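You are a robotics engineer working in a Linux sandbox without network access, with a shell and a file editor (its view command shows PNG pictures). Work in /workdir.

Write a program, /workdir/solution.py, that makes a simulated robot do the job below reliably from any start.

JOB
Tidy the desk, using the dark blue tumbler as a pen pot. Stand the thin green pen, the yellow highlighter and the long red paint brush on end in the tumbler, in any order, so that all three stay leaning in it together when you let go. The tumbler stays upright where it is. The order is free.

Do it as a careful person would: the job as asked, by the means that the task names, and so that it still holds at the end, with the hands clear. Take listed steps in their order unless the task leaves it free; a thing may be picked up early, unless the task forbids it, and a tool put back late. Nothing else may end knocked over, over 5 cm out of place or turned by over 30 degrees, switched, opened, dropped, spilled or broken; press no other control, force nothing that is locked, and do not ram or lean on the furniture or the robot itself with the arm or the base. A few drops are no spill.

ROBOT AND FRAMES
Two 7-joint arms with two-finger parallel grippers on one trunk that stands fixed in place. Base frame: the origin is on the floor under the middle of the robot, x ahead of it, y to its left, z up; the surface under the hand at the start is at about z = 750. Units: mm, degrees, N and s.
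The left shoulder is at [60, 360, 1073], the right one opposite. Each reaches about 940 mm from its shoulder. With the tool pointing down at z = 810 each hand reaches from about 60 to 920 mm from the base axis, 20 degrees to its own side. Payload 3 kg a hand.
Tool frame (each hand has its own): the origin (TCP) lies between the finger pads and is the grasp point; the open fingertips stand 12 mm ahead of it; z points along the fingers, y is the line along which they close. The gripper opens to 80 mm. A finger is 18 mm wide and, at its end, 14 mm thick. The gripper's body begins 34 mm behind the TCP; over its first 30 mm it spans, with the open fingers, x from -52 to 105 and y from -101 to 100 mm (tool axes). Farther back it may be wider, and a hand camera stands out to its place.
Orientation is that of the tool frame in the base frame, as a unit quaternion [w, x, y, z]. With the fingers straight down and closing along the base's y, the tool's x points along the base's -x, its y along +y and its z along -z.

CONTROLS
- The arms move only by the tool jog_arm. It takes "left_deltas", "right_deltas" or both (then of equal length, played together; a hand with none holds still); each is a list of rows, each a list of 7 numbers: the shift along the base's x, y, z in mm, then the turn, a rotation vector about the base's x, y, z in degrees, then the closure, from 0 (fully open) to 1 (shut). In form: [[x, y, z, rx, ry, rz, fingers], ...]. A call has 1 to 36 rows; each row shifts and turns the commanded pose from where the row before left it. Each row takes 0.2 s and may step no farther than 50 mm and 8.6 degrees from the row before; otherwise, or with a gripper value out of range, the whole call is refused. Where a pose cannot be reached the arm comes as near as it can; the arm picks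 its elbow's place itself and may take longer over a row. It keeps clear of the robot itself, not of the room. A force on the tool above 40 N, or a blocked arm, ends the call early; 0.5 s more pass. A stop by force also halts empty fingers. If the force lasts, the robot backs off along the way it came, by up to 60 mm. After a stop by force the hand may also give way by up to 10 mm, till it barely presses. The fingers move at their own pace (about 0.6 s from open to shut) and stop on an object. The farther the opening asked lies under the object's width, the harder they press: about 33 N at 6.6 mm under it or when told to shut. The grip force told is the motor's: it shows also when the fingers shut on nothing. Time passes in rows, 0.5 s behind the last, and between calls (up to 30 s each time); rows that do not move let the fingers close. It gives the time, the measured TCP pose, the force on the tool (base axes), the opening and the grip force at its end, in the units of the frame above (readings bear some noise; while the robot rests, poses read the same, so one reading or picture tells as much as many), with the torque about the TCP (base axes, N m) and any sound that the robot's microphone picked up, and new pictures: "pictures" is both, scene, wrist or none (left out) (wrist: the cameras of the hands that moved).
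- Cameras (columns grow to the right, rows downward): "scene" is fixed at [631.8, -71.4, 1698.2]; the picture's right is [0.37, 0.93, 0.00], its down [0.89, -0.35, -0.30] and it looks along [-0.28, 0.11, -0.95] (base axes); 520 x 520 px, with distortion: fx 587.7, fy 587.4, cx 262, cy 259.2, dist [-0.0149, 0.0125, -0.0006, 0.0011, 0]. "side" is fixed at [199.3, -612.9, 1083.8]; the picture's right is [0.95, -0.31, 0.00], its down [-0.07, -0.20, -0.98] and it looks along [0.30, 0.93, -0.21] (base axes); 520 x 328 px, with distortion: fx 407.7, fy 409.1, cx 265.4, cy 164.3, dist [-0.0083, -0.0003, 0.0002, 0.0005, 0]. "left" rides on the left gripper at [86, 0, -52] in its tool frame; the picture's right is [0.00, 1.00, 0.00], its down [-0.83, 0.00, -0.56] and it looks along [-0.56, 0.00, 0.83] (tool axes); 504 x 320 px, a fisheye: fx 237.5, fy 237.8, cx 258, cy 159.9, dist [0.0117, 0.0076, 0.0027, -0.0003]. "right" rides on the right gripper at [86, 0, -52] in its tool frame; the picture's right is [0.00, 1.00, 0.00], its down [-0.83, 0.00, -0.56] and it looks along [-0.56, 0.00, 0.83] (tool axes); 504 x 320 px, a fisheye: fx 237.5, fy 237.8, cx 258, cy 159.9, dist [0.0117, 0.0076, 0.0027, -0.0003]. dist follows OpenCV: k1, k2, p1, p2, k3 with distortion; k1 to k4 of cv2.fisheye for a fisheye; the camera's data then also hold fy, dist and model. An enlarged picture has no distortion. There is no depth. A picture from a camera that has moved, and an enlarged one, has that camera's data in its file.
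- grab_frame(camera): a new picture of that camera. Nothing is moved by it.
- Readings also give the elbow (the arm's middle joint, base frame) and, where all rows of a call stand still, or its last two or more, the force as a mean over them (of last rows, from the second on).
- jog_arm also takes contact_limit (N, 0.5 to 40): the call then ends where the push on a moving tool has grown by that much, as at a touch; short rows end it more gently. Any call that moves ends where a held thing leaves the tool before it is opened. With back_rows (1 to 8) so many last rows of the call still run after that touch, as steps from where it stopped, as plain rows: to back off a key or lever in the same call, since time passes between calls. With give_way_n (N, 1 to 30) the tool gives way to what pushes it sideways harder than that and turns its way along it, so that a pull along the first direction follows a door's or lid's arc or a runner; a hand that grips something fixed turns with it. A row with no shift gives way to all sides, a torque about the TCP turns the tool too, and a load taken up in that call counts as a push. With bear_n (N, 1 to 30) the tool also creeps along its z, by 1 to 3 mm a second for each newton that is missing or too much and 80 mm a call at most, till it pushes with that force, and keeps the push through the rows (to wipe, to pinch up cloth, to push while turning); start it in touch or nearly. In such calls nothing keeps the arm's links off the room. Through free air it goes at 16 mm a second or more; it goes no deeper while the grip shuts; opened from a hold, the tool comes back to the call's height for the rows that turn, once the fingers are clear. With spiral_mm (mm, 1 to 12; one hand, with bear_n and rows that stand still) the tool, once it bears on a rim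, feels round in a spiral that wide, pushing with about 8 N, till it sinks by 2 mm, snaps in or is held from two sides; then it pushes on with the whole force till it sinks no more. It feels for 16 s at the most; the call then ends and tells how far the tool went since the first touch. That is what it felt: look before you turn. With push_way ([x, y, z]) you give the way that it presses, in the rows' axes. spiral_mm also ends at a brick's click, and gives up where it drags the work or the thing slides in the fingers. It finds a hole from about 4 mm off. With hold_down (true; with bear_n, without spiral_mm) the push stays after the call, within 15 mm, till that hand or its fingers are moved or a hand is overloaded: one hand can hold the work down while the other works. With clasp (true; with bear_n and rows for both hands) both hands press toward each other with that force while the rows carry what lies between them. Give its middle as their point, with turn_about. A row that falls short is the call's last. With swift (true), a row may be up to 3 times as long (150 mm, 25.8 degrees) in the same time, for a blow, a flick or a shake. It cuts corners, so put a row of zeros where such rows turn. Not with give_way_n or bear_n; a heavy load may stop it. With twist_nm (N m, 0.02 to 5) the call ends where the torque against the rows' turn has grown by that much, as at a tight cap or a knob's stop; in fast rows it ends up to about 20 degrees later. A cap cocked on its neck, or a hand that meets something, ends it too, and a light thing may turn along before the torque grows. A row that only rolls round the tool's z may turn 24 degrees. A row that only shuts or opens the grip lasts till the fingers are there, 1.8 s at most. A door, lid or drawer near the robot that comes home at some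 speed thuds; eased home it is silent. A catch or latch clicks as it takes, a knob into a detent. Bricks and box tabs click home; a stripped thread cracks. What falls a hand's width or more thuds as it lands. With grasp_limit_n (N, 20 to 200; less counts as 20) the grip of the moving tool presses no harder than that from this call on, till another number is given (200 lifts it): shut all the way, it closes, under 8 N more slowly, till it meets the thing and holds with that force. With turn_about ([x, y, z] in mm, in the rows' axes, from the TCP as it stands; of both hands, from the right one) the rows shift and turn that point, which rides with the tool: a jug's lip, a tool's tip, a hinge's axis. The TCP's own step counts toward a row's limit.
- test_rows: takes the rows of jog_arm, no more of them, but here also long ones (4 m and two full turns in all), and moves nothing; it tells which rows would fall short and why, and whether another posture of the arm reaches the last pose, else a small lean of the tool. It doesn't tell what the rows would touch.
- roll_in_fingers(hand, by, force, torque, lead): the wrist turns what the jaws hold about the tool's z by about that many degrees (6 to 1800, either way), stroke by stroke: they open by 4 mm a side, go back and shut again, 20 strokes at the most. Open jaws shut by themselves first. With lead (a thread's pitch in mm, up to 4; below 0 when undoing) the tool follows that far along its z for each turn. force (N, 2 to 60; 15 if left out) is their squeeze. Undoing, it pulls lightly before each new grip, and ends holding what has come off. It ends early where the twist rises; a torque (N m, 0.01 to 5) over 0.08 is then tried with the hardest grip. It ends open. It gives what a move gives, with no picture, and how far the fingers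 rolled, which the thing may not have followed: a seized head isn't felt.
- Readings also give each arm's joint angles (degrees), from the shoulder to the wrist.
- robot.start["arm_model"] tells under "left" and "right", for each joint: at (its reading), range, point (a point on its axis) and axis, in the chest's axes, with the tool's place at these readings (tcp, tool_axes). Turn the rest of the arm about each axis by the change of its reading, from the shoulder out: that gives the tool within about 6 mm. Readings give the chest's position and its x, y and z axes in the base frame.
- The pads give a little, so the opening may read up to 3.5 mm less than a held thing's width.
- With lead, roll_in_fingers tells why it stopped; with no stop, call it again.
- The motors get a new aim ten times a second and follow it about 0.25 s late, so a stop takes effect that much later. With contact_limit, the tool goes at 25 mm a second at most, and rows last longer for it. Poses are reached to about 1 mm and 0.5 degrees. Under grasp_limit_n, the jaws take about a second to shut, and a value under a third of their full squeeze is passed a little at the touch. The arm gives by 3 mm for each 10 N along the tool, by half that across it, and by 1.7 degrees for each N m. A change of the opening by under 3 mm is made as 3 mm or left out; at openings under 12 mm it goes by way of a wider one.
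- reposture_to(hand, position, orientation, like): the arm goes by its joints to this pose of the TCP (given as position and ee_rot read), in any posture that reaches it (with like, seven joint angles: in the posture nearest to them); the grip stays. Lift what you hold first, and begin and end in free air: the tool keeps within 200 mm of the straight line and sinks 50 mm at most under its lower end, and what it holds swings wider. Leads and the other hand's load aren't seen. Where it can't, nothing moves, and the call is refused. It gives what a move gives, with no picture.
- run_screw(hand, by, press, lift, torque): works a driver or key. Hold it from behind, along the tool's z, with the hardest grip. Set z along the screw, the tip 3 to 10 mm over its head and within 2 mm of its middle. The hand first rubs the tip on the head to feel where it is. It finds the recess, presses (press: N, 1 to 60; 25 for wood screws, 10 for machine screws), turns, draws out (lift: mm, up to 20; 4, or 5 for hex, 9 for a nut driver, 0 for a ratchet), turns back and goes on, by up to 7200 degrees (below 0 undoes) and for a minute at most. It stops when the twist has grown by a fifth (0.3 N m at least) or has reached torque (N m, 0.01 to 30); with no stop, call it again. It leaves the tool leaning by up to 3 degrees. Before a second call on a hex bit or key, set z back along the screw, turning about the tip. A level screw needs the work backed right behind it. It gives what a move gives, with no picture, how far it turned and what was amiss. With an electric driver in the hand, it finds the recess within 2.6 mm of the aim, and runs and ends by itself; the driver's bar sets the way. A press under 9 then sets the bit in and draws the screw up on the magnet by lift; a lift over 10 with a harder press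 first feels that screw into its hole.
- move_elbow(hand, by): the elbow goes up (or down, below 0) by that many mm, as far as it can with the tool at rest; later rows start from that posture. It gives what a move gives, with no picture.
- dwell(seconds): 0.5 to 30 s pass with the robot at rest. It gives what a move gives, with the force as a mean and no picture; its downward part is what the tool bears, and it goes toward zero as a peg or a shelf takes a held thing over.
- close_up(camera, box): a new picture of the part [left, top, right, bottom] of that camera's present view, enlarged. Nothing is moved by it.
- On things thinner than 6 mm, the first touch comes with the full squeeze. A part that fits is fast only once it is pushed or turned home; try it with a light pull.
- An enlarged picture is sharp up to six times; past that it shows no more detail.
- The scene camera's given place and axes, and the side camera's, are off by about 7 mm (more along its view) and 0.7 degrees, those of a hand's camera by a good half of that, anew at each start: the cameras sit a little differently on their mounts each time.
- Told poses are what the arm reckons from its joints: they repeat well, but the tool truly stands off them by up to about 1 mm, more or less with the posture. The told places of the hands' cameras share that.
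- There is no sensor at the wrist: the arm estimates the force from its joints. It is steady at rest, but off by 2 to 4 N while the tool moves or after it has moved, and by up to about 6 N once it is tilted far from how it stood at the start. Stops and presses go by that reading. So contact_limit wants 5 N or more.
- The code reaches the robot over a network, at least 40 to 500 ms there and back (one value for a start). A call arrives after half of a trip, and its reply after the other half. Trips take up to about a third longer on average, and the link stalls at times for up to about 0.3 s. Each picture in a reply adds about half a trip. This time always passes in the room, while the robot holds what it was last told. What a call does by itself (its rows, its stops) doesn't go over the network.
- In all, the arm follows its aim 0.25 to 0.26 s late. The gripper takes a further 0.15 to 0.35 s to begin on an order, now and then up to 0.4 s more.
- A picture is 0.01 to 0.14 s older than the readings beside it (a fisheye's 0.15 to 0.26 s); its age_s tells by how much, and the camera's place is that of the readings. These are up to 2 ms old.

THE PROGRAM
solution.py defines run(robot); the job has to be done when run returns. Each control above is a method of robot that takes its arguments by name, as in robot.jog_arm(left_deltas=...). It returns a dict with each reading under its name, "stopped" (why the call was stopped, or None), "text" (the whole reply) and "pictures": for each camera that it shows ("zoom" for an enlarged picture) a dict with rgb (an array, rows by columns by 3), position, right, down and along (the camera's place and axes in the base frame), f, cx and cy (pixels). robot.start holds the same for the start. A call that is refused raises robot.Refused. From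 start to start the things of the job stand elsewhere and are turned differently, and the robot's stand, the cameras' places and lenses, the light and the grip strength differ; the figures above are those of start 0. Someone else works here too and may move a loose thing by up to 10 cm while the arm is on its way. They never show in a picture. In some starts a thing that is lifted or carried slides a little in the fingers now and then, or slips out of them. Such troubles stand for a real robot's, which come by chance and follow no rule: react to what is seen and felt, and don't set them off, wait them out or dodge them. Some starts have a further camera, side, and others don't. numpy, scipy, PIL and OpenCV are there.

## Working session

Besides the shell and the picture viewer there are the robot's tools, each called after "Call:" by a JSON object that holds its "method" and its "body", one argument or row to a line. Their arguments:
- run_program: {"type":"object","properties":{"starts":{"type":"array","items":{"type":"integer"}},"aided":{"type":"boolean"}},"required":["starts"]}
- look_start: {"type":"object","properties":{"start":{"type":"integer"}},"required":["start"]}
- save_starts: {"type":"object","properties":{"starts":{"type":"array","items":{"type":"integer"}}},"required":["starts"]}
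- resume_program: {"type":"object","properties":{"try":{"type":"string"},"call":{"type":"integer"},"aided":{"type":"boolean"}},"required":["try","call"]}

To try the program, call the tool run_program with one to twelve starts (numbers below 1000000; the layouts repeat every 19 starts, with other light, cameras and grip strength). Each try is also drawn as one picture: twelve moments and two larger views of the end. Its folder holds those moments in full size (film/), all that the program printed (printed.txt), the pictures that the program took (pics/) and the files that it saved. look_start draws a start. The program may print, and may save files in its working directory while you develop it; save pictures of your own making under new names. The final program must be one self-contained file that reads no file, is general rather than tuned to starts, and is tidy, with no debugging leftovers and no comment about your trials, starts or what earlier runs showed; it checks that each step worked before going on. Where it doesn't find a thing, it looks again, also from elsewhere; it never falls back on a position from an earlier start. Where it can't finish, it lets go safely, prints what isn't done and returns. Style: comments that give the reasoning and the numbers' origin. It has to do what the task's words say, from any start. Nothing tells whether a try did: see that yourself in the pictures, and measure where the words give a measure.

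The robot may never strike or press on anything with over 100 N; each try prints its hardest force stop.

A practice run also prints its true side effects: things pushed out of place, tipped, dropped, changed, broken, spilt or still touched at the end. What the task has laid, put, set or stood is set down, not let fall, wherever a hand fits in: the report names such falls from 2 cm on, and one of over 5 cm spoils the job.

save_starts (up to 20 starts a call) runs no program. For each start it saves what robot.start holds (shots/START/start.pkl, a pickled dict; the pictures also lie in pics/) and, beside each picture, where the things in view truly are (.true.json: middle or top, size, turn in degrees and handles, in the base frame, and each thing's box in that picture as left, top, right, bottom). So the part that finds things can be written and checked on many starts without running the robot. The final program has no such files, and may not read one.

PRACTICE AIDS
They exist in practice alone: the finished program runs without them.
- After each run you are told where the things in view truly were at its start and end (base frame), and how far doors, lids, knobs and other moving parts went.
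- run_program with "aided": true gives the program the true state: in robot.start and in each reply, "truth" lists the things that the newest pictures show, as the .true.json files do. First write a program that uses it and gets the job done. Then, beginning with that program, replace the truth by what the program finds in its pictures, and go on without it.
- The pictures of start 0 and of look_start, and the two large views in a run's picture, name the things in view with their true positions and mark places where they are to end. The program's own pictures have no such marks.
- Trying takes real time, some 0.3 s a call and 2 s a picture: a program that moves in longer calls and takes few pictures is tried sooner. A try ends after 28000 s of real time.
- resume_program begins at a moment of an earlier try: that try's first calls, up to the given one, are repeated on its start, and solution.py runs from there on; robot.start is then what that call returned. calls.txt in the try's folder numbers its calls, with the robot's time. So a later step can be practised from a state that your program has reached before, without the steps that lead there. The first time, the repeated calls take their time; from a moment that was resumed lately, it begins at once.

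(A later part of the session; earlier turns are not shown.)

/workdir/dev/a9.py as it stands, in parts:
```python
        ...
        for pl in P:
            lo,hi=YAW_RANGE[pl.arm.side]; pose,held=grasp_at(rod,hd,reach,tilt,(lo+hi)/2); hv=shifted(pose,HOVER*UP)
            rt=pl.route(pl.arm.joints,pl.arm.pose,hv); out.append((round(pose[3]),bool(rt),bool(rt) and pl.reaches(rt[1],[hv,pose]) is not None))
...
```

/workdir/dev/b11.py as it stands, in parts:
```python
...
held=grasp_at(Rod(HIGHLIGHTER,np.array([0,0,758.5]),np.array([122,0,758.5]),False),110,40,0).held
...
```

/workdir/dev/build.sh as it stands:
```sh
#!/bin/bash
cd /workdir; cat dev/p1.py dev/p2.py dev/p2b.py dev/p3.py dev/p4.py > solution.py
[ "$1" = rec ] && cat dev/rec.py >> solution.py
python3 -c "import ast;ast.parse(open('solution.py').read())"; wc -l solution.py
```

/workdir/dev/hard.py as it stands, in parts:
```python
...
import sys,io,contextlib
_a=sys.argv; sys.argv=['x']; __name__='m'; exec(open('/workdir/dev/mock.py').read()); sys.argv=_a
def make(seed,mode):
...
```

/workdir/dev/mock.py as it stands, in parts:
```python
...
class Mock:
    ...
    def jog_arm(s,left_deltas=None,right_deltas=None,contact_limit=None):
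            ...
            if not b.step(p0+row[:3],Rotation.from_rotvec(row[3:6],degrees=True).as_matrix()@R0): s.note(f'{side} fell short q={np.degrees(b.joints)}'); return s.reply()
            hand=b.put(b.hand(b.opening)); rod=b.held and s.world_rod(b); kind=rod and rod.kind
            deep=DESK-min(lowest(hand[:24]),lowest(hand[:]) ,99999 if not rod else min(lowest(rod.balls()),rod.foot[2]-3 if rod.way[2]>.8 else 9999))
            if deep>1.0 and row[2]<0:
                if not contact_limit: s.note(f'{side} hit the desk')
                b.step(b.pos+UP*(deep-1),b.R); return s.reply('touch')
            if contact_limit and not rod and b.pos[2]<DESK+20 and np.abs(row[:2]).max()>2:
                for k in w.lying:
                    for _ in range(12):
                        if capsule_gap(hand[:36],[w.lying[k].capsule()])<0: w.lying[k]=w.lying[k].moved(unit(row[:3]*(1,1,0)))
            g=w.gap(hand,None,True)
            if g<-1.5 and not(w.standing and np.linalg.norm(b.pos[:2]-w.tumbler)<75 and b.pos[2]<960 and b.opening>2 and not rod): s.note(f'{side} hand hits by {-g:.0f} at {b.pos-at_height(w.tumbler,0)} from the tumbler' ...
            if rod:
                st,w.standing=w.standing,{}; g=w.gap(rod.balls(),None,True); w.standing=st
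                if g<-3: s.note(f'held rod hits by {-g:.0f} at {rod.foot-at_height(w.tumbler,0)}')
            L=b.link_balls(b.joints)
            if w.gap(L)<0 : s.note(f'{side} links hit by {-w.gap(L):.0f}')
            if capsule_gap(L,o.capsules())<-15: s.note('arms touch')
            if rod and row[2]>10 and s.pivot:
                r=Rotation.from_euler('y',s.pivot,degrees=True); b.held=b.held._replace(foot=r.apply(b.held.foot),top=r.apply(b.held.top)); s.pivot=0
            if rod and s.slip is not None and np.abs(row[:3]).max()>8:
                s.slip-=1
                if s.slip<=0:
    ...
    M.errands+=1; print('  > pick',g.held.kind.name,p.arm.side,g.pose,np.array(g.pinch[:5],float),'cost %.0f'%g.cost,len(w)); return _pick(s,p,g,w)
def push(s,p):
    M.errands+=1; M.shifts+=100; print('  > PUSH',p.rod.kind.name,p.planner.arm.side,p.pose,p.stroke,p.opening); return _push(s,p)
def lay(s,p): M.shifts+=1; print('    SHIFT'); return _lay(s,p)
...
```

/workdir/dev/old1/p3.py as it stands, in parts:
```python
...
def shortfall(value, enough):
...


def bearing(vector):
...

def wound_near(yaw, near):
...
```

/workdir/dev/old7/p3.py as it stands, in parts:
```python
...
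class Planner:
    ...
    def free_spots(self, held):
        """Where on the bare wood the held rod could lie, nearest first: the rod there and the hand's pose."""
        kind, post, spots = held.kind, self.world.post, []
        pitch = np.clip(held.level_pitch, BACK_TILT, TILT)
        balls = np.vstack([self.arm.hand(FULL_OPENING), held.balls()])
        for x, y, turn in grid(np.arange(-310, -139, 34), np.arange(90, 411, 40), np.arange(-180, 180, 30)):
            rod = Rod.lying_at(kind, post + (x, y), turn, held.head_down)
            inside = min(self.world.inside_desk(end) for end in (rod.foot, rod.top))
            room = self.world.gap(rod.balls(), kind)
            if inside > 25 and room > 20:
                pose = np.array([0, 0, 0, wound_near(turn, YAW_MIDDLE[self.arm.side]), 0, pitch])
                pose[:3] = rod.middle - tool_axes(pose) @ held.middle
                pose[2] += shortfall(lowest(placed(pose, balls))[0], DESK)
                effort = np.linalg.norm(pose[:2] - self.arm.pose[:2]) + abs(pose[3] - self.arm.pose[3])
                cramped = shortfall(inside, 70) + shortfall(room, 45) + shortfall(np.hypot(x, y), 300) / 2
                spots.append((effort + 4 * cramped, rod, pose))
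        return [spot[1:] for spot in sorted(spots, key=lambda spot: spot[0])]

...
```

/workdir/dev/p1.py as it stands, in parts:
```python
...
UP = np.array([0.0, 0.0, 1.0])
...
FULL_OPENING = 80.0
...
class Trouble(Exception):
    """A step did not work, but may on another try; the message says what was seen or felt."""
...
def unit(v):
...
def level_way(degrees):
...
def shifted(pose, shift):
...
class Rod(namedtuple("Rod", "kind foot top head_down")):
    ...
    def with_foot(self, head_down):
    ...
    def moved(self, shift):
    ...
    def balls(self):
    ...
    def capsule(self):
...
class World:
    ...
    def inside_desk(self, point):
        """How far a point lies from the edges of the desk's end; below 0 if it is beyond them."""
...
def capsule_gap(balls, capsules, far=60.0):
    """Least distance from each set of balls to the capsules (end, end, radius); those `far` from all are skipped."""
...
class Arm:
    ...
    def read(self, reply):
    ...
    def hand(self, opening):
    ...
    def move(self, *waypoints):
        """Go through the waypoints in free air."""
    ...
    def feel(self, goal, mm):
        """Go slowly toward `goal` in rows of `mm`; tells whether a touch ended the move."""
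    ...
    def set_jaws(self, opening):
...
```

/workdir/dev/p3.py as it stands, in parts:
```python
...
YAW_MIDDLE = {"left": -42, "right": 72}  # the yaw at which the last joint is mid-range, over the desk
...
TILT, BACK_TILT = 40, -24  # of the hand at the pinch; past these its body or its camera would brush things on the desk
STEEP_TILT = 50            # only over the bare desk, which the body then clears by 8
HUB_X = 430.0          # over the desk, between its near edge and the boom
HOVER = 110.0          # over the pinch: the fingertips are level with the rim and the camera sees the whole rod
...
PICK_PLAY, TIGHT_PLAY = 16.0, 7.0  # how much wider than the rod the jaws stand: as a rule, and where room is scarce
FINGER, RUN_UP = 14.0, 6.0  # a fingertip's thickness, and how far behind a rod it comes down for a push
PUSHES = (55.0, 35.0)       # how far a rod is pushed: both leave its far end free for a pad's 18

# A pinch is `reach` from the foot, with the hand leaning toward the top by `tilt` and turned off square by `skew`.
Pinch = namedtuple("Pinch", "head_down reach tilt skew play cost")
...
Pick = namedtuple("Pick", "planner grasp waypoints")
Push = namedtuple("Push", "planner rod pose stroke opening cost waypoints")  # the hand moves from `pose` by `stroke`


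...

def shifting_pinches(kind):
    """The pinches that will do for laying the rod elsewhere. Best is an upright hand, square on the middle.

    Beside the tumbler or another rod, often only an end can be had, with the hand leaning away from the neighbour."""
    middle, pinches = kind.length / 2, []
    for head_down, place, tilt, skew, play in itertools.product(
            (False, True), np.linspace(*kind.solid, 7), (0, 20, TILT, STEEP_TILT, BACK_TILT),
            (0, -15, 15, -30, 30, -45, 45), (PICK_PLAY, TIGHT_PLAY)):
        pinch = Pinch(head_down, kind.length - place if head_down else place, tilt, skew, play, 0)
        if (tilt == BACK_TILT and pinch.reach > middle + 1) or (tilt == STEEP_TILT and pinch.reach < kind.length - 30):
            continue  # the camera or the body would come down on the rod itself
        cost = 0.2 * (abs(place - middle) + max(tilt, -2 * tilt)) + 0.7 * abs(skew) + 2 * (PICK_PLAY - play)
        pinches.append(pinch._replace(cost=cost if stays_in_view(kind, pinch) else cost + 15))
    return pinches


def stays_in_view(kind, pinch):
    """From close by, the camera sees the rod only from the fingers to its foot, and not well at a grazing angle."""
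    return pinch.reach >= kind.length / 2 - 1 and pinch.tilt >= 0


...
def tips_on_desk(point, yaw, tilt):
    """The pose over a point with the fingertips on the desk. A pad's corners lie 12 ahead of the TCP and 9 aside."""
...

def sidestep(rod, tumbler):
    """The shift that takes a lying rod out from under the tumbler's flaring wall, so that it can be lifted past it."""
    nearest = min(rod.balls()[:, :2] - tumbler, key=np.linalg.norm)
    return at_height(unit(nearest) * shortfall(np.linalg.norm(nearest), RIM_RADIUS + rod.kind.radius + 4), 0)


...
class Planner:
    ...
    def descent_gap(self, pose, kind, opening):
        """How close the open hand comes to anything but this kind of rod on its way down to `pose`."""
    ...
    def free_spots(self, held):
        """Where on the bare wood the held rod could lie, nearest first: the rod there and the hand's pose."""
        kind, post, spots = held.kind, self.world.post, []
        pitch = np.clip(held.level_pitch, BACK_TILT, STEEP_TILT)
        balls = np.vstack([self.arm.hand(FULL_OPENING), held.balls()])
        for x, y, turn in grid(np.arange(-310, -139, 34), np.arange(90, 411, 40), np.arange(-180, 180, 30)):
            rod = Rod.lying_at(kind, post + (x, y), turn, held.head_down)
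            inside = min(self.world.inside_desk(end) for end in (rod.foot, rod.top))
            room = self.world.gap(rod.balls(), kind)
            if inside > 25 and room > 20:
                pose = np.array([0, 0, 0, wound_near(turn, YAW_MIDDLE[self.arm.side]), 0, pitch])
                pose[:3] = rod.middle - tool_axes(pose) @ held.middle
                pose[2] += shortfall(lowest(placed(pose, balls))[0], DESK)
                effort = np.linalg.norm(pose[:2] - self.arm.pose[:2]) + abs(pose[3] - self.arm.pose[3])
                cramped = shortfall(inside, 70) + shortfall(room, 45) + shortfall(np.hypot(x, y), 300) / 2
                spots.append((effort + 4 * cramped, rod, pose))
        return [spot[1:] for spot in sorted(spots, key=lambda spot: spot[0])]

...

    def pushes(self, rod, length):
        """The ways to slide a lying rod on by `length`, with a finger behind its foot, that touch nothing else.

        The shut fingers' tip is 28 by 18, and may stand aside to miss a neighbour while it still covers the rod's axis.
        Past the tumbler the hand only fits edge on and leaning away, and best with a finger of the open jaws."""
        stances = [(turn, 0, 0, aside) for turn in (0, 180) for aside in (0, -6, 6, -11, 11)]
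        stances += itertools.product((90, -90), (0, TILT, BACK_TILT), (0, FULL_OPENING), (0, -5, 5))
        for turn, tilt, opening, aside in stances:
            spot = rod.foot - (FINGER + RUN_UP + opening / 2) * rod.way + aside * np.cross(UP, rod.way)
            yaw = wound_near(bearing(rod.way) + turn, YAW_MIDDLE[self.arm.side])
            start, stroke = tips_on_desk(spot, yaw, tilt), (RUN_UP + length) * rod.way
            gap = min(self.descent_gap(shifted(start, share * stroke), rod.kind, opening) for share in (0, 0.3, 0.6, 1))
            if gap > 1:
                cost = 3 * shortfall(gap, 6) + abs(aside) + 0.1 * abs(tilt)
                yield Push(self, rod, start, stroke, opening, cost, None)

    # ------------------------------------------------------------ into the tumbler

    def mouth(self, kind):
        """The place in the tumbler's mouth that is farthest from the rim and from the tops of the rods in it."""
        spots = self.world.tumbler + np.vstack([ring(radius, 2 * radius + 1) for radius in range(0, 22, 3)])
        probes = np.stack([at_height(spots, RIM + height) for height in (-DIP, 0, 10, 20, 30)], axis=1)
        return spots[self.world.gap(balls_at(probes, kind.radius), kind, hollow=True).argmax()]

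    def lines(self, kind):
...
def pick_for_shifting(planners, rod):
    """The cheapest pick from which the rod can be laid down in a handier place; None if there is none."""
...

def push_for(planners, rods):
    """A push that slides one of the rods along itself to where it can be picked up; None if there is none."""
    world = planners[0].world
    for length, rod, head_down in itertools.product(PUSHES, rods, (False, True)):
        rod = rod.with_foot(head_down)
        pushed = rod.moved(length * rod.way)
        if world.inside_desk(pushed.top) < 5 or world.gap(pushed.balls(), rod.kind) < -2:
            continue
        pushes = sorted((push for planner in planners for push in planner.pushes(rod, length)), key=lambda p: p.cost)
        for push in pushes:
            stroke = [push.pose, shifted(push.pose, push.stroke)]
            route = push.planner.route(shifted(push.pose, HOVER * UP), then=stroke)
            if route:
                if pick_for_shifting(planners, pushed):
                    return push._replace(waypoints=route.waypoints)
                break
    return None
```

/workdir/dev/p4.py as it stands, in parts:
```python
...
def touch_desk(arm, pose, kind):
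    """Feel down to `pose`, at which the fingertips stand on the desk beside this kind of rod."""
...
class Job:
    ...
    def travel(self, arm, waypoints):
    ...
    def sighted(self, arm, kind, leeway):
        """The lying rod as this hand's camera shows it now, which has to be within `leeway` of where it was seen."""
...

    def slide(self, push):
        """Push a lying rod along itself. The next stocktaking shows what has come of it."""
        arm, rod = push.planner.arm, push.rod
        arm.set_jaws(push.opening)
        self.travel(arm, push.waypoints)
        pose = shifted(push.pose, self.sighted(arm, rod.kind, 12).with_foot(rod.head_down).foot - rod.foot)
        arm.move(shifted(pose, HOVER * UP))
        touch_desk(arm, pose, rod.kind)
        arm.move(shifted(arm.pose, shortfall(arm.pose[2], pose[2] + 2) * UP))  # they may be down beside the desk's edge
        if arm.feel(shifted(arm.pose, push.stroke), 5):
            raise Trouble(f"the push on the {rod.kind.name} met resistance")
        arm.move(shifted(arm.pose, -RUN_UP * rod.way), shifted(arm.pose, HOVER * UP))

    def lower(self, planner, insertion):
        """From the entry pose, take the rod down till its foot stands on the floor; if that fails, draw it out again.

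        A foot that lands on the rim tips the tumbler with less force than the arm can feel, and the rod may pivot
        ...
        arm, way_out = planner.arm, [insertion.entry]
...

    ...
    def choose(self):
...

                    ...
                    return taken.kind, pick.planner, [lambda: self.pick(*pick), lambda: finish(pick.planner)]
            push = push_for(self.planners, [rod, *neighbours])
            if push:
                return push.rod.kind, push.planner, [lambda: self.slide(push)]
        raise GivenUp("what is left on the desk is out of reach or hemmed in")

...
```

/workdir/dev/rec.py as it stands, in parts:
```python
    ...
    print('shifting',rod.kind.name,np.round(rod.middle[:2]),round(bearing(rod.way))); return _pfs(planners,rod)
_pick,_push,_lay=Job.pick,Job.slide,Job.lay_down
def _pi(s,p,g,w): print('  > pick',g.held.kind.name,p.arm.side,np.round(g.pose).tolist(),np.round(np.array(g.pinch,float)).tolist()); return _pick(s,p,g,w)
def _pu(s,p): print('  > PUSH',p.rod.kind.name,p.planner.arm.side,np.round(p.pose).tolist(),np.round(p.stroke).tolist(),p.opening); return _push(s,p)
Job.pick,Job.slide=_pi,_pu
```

```bash
cd /workdir; python3 - <<'EOF'
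p=open('dev/p3.py').read()
p=p.replace('''STEEP_TILT = 50            # only over the bare desk, which the body then clears by 8
''','')
p=p.replace("np.clip(held.level_pitch, BACK_TILT, STEEP_TILT)","np.clip(held.level_pitch, BACK_TILT, TILT)")
a=p.index('def shifting_pinches'); b=p.index('def stays_in_view')
p=p[:a]+'''def shifting_pinches(kind):
    """The pinches that will do for laying the rod elsewhere. Best is an upright hand, square on the middle.

    Beside the tumbler or another rod, often only an end can be had, with the hand leaning away from the neighbour."""
    middle, pinches = kind.length / 2, []
    for head_down, place, tilt, skew, play in itertools.product(
            (False, True), np.linspace(*kind.solid, 7), (0, 20, TILT, BACK_TILT), (0, -15, 15, -30, 30, -45, 45),
            (PICK_PLAY, TIGHT_PLAY)):
        pinch = Pinch(head_down, kind.length - place if head_down else place, tilt, skew, play, 0)
        cost = 0.2 * (abs(place - middle) + max(tilt, -2 * tilt)) + 0.7 * abs(skew) + 2 * (PICK_PLAY - play)
        if tilt >= 0 or pinch.reach <= middle + 1:  # else the camera would come down on the rod
            pinches.append(pinch._replace(cost=cost if stays_in_view(kind, pinch) else cost + 15))
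    return pinches


'''+p[b:]
p=p.replace('''FINGER, RUN_UP = 14.0, 6.0  # a fingertip's thickness, and how far behind a rod it comes down for a push
PUSHES = (55.0, 35.0)       # how far a rod is pushed: both leave its far end free for a pad's 18
''','''RUN_UP = 6.0           # from a fingertip to the rod that it is about to push
SLIDE, RAKE = 50.0, 30.0  # how far a rod is pushed along itself, or its end aside: enough to make room for a pinch
''')
p=p.replace('''Push = namedtuple("Push", "planner rod pose stroke opening cost waypoints")  # the hand moves from `pose` by `stroke`
''','''Push = namedtuple("Push", "rod pose stroke opening cost")  # the hand goes from `pose` by `stroke`, at the rod's foot
''')
p=p.replace('''def sidestep(rod, tumbler):''','''def slides(rod):
    """Pushes of a lying rod along itself, with the fingers shut.

    Their tip is 28 by 18. It may stand aside to miss a neighbour, as long as it still covers the rod's axis."""
    for turn, half_width, half_depth in ((0, 14, 9), (180, 14, 9), (90, 9, 14), (-90, 9, 14)):
        for aside in np.linspace(3 - half_width, half_width - 3, 5):
            spot = rod.foot - (half_depth + RUN_UP) * rod.way + aside * np.cross(UP, rod.way)
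            yield Push(rod, tips_on_desk(spot, bearing(rod.way) + turn, 0), (RUN_UP + SLIDE) * rod.way, 0, abs(aside))


def rakes(rod, way):
    """Pushes of a lying rod's foot sideways, with one finger of the open jaws and the hand leaning out beyond the foot.

    A finger is 14 thick, so its middle is 47 from the TCP. This keeps the hand off the tumbler where no pinch does."""
    stances = ((180, 0), (180, 20), (180, TILT), (0, 0), (0, BACK_TILT))
    for (turn, tilt), skew, finger, inward in itertools.product(stances, (0, -15, 15, -30, 30), (47, -47), (5, -2)):
        yaw, behind = bearing(rod.way) + turn + skew, rod.kind.radius + RUN_UP + 7 + 9 * abs(np.sin(np.radians(skew)))
        spot = rod.foot + inward * rod.way - behind * way + finger * level_way(yaw + 90)
        cost = 0.1 * abs(tilt) + 0.2 * abs(skew) - inward
        yield Push(rod, tips_on_desk(spot, yaw, tilt), (RUN_UP + RAKE) * way, FULL_OPENING, cost)


def sidestep(rod, tumbler):''')
a=p.index('    def pushes(self, rod, length):'); b=p.index('    # ------------------------------------------------------------ into the tumbler')
p=p[:a]+'''    def best_push(self, pushes):
        """The cheapest of the pushes that the arm can make with nothing else touched, and the waypoints to it."""
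        clear = []
        for push in pushes:
            pose = np.r_[push.pose[:3], wound_near(push.pose[3], YAW_MIDDLE[self.arm.side]), push.pose[4:]]
            gap = min(self.descent_gap(shifted(pose, share * push.stroke), push.rod.kind, push.opening)
                      for share in (0, 0.5, 1))
            if gap > 1:
                clear.append(push._replace(pose=pose, cost=push.cost + 3 * shortfall(gap, 6)))
        for push in sorted(clear, key=lambda push: push.cost):
            route = self.route(shifted(push.pose, HOVER * UP), then=[push.pose, shifted(push.pose, push.stroke)])
            if route:
                return push, route.waypoints
        return None

'''+p[b:]
p=p[:p.index('def push_for')]+'''def push_for(planners, rods):
    """A push after which one of the rods can be picked up: the planner, the push and the waypoints to it; or None."""
    world, rods = planners[0].world, [rod.with_foot(head_down) for rod in rods for head_down in (False, True)]
    outcomes = [(rod.moved(SLIDE * rod.way), list(slides(rod))) for rod in rods]
    for rod, side in itertools.product(rods, (1, -1)):
        way = side * np.cross(UP, rod.way)
        foot = rod.top + rod.kind.length * unit(rod.foot + RAKE * way - rod.top)
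        outcomes.append((rod._replace(foot=foot), list(rakes(rod, way))))
    for pushed, pushes in outcomes:
        if world.inside_desk(pushed.middle) > 30 and world.gap(pushed.balls(), pushed.kind) > -2:
            found = [(planner, *best) for planner in planners for best in [planner.best_push(pushes)] if best]
            if found and pick_for_shifting(planners, pushed):
                return min(found, key=lambda option: option[1].cost)
    return None
'''
open('dev/p3.py','w').write(p)
p=open('dev/p4.py').read()
a=p.index('    def slide(self, push):'); b=p.index('    def lower(self')
p=p[:a]+'''    def push(self, planner, push, waypoints):
        """Push a lying rod out of a tight spot. The next stocktaking shows what has come of it."""
        arm, rod = planner.arm, push.rod
        arm.set_jaws(push.opening)
        self.travel(arm, waypoints)
        pose = shifted(push.pose, self.sighted(arm, rod.kind, 12).with_foot(rod.head_down).foot - rod.foot)
        if planner.descent_gap(pose, rod.kind, push.opening) < -1:
            raise Trouble(f"no room for the hand at the {rod.kind.name}")
        arm.move(shifted(pose, HOVER * UP))
        touch_desk(arm, pose, rod.kind)
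        arm.move(shifted(arm.pose, shortfall(arm.pose[2], pose[2] + 2) * UP))  # they may be down beside the desk's edge
        if arm.feel(shifted(arm.pose, push.stroke), 5):
            raise Trouble(f"the push on the {rod.kind.name} met resistance")
        arm.move(shifted(arm.pose, HOVER * UP))

'''+p[b:]
p=p.replace('''            push = push_for(self.planners, [rod, *neighbours])
            if push:
                return push.rod.kind, push.planner, [lambda: self.slide(push)]
''','''            found = push_for(self.planners, [rod, *neighbours])
            if found:
                planner, push, waypoints = found
                return push.rod.kind, planner, [lambda: self.push(planner, push, waypoints)]
''')
open('dev/p4.py','w').write(p)
p=open('dev/mock.py').read()
p=p.replace("Job.slide","Job.push").replace("def push(s,p):","def push(s,pl,p,w):").replace("p.planner.arm.side,p.pose,p.stroke,p.opening); return _push(s,p)","pl.arm.side,p.pose,p.stroke,p.opening); return _push(s,pl,p,w)")
p=p.replace('''                    for _ in range(12):
                        if capsule_gap(hand[:36],[w.lying[k].capsule()])<0: w.lying[k]=w.lying[k].moved(unit(row[:3]*(1,1,0)))
''','''                    for _ in range(12):
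                        r=w.lying[k]; d=unit(row[:3]*(1,1,0))
                        if capsule_gap(hand[:36],[(r.foot+r.way*3,r.top-r.way*3,k.radius)])<0:
                            if abs(d@r.way)>.9: w.lying[k]=r.moved(d); continue
                            if np.linalg.norm(r.top-b.pos)<np.linalg.norm(r.foot-b.pos): r=r.with_foot(not r.head_down)
                            piv=r.foot+r.way*k.length*.72; way=unit(piv-r.foot-d); w.lying[k]=r._replace(foot=piv-way*k.length*.72,top=piv+way*k.length*.28)
''')
open('dev/mock.py','w').write(p)
p=open('dev/rec.py').read()
p=p.replace("Job.slide","Job.push").replace("def _pu(s,p):","def _pu(s,pl,p,w):").replace("p.planner.arm.side","pl.arm.side").replace("return _push(s,p)","return _push(s,pl,p,w)")
open('dev/rec.py','w').write(p)
EOF
awk 'length>120{print FILENAME": "FNR}' dev/p[1-4]*.py
export OMP_NUM_THREADS=1
(timeout 570 python3 dev/hard.py tan 0,1,2,4,7,10 > /tmp/a.txt 2>&1 ) & (timeout 570 python3 dev/hard.py tan 15,16,18,19,20; python3 dev/hard.py any 113) > /tmp/b.txt 2>&1; wait; cut -c1-250 /tmp/a.txt /tmp/b.txt
```

```text
RESULT 0 OK   highlighter tangent at 198 along 32 at [-90. 162.] 108 | errands 5 shifts 101 cpu 56 [] ['!! held rod hits by 4 at [ -42. -105.  758.]'] 
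RESULT 1 FAIL highlighter tangent at 332 along 10 at [-56. 369.] 62 | errands 2 shifts 0 cpu 67 ['highlighter'] [] 
RESULT 2 OK   highlighter tangent at 45 along -22 at [-94. 174.] 135 | errands 6 shifts 201 cpu 123 [] [] 
RESULT 4 OK   highlighter tangent at 76 along -9 at [-109.  304.] 166 | errands 7 shifts 103 cpu 57 [] [] 
RESULT 7 OK   highlighter tangent at 234 along 8 at [-121.  363.] 144 | errands 5 shifts 101 cpu 48 [] [] 
RESULT 10 OK   highlighter tangent at 108 along -10 at [-144.  280.] 18 | errands 6 shifts 102 cpu 58 [] [] 
RESULT 15 OK   highlighter tangent at 261 along 5 at [-112.  365.] -9 | errands 7 shifts 103 cpu 56 [] [] 
RESULT 16 OK   highlighter tangent at 196 along 14 at [-169.  162.] -74 | errands 4 shifts 100 cpu 37 [] [] 
RESULT 18 OK   highlighter tangent at 200 along 2 at [-189.  242.] 110 | errands 6 shifts 102 cpu 74 [] [] 
RESULT 19 FAIL highlighter tangent at 33 along 12 at [-35. 237.] -57 | errands 2 shifts 0 cpu 27 ['highlighter'] [] 
RESULT 20 OK   highlighter tangent at 156 along -5 at [-130.  400.] 66 | errands 5 shifts 101 cpu 36 [] [] 
RESULT 113 OK   highlighter anywhere at [-148.  214.] -179 | errands 5 shifts 101 cpu 60 [] ['!! left links hit by 6', '!! left links hit by 11', '!! left links hit by 4'] 
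```

```bash
cd /workdir && ls dev && wc -l dev/p*.py && cat dev/build.sh && cat dev/force2.py
```

```text
a1.py
a10.py
a11.py
a12.py
a13.py
a14.py
a15.py
a2.py
a3.py
a4.py
a5.py
a6.py
a7.py
a8.py
a9.py
b1.py
b10.py
b11.py
b12.py
b13.py
b14.py
b15.py
b2.py
b3.py
b4.py
b5.py
b6.py
b7.py
b8.py
b9.py
base.py
build.sh
c1.py
c2.py
c3.py
c4.py
c5.py
c6.py
cam.py
d1.py
d10.py
d11.py
d12.py
d13.py
d14.py
d15.py
d2.py
d3.py
d4.py
d5.py
d6.py
d7.py
d8.py
d9.py
e1.py
e2.py
e3.py
e4.py
e5.py
ends.py
evheld.py
final_v4.py
final_v5.py
final_v6.py
force.py
force2.py
hard.py
kin.py
layouts.pkl
ld.py
mkheld.py
mock.py
mont.py
mounts.pkl
old1
old2
old3
old4
old5
old6
old7
ovheld.py
p1.py
p2.py
p2b.py
p3.py
p4.py
prheld.py
rec.py
replay.py
shheld.py
show.py
sim.py
state.py
tw.py
  443 dev/p1.py
  145 dev/p2.py
  274 dev/p2b.py
  413 dev/p3.py
  389 dev/p4.py
   19 dev/prheld.py
 1683 total
#!/bin/bash
cd /workdir; cat dev/p1.py dev/p2.py dev/p2b.py dev/p3.py dev/p4.py > solution.py
[ "$1" = rec ] && cat dev/rec.py >> solution.py
python3 -c "import ast;ast.parse(open('solution.py').read())"; wc -l solution.py
def tidy(s):
    s.prepare(); s.take_stock()
    for kind,hd,turn in [(PEN,True,0),(PEN,False,90),(BRUSH,True,180),(BRUSH,False,0),(HIGHLIGHTER,True,90),(HIGHLIGHTER,False,180)]:
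        if kind not in s.world.lying: print('lost',kind.name); continue
        def ch():
            rod=s.world.lying[kind].with_foot(hd)
            opts=[(c+0.1*abs((p[3]-bearing(rod.way)-turn+180)%360-180),p,pl) for pl in s.planners for c,p in pl.pushes(rod)]
            side=lambda p: abs((p[:3]-rod.foot)@np.cross(UP,rod.way))
            for _,pose,pl in sorted(opts,key=lambda o:o[0]-1.5*side(o[1])):
                route=pl.route(shifted(pose,HOVER*UP),then=[pose,push_end(pose,rod)])
                if route: print('aside',round(side(pose)),'turn',round((pose[3]-bearing(rod.way))%360)); return kind,pl,[lambda: s.push(pl,rod,pose,route.waypoints)]
            raise GivenUp('no way')
        s.choose=ch; before=s.world.lying[kind]
        try: s.errand()
        except GivenUp as e: print('skip',kind.name,hd,e); continue
        s.take_stock(); r=s.world.lying.get(kind)
        if r: print('    moved along %.0f across %.0f turned %.0f'%((r.middle-before.middle)@before.with_foot(hd).way,(r.middle-before.middle)@np.cross(UP,before.way),(bearing(r.way)-bearing(before.way)+180)%360-180))
Job.tidy=tidy
```

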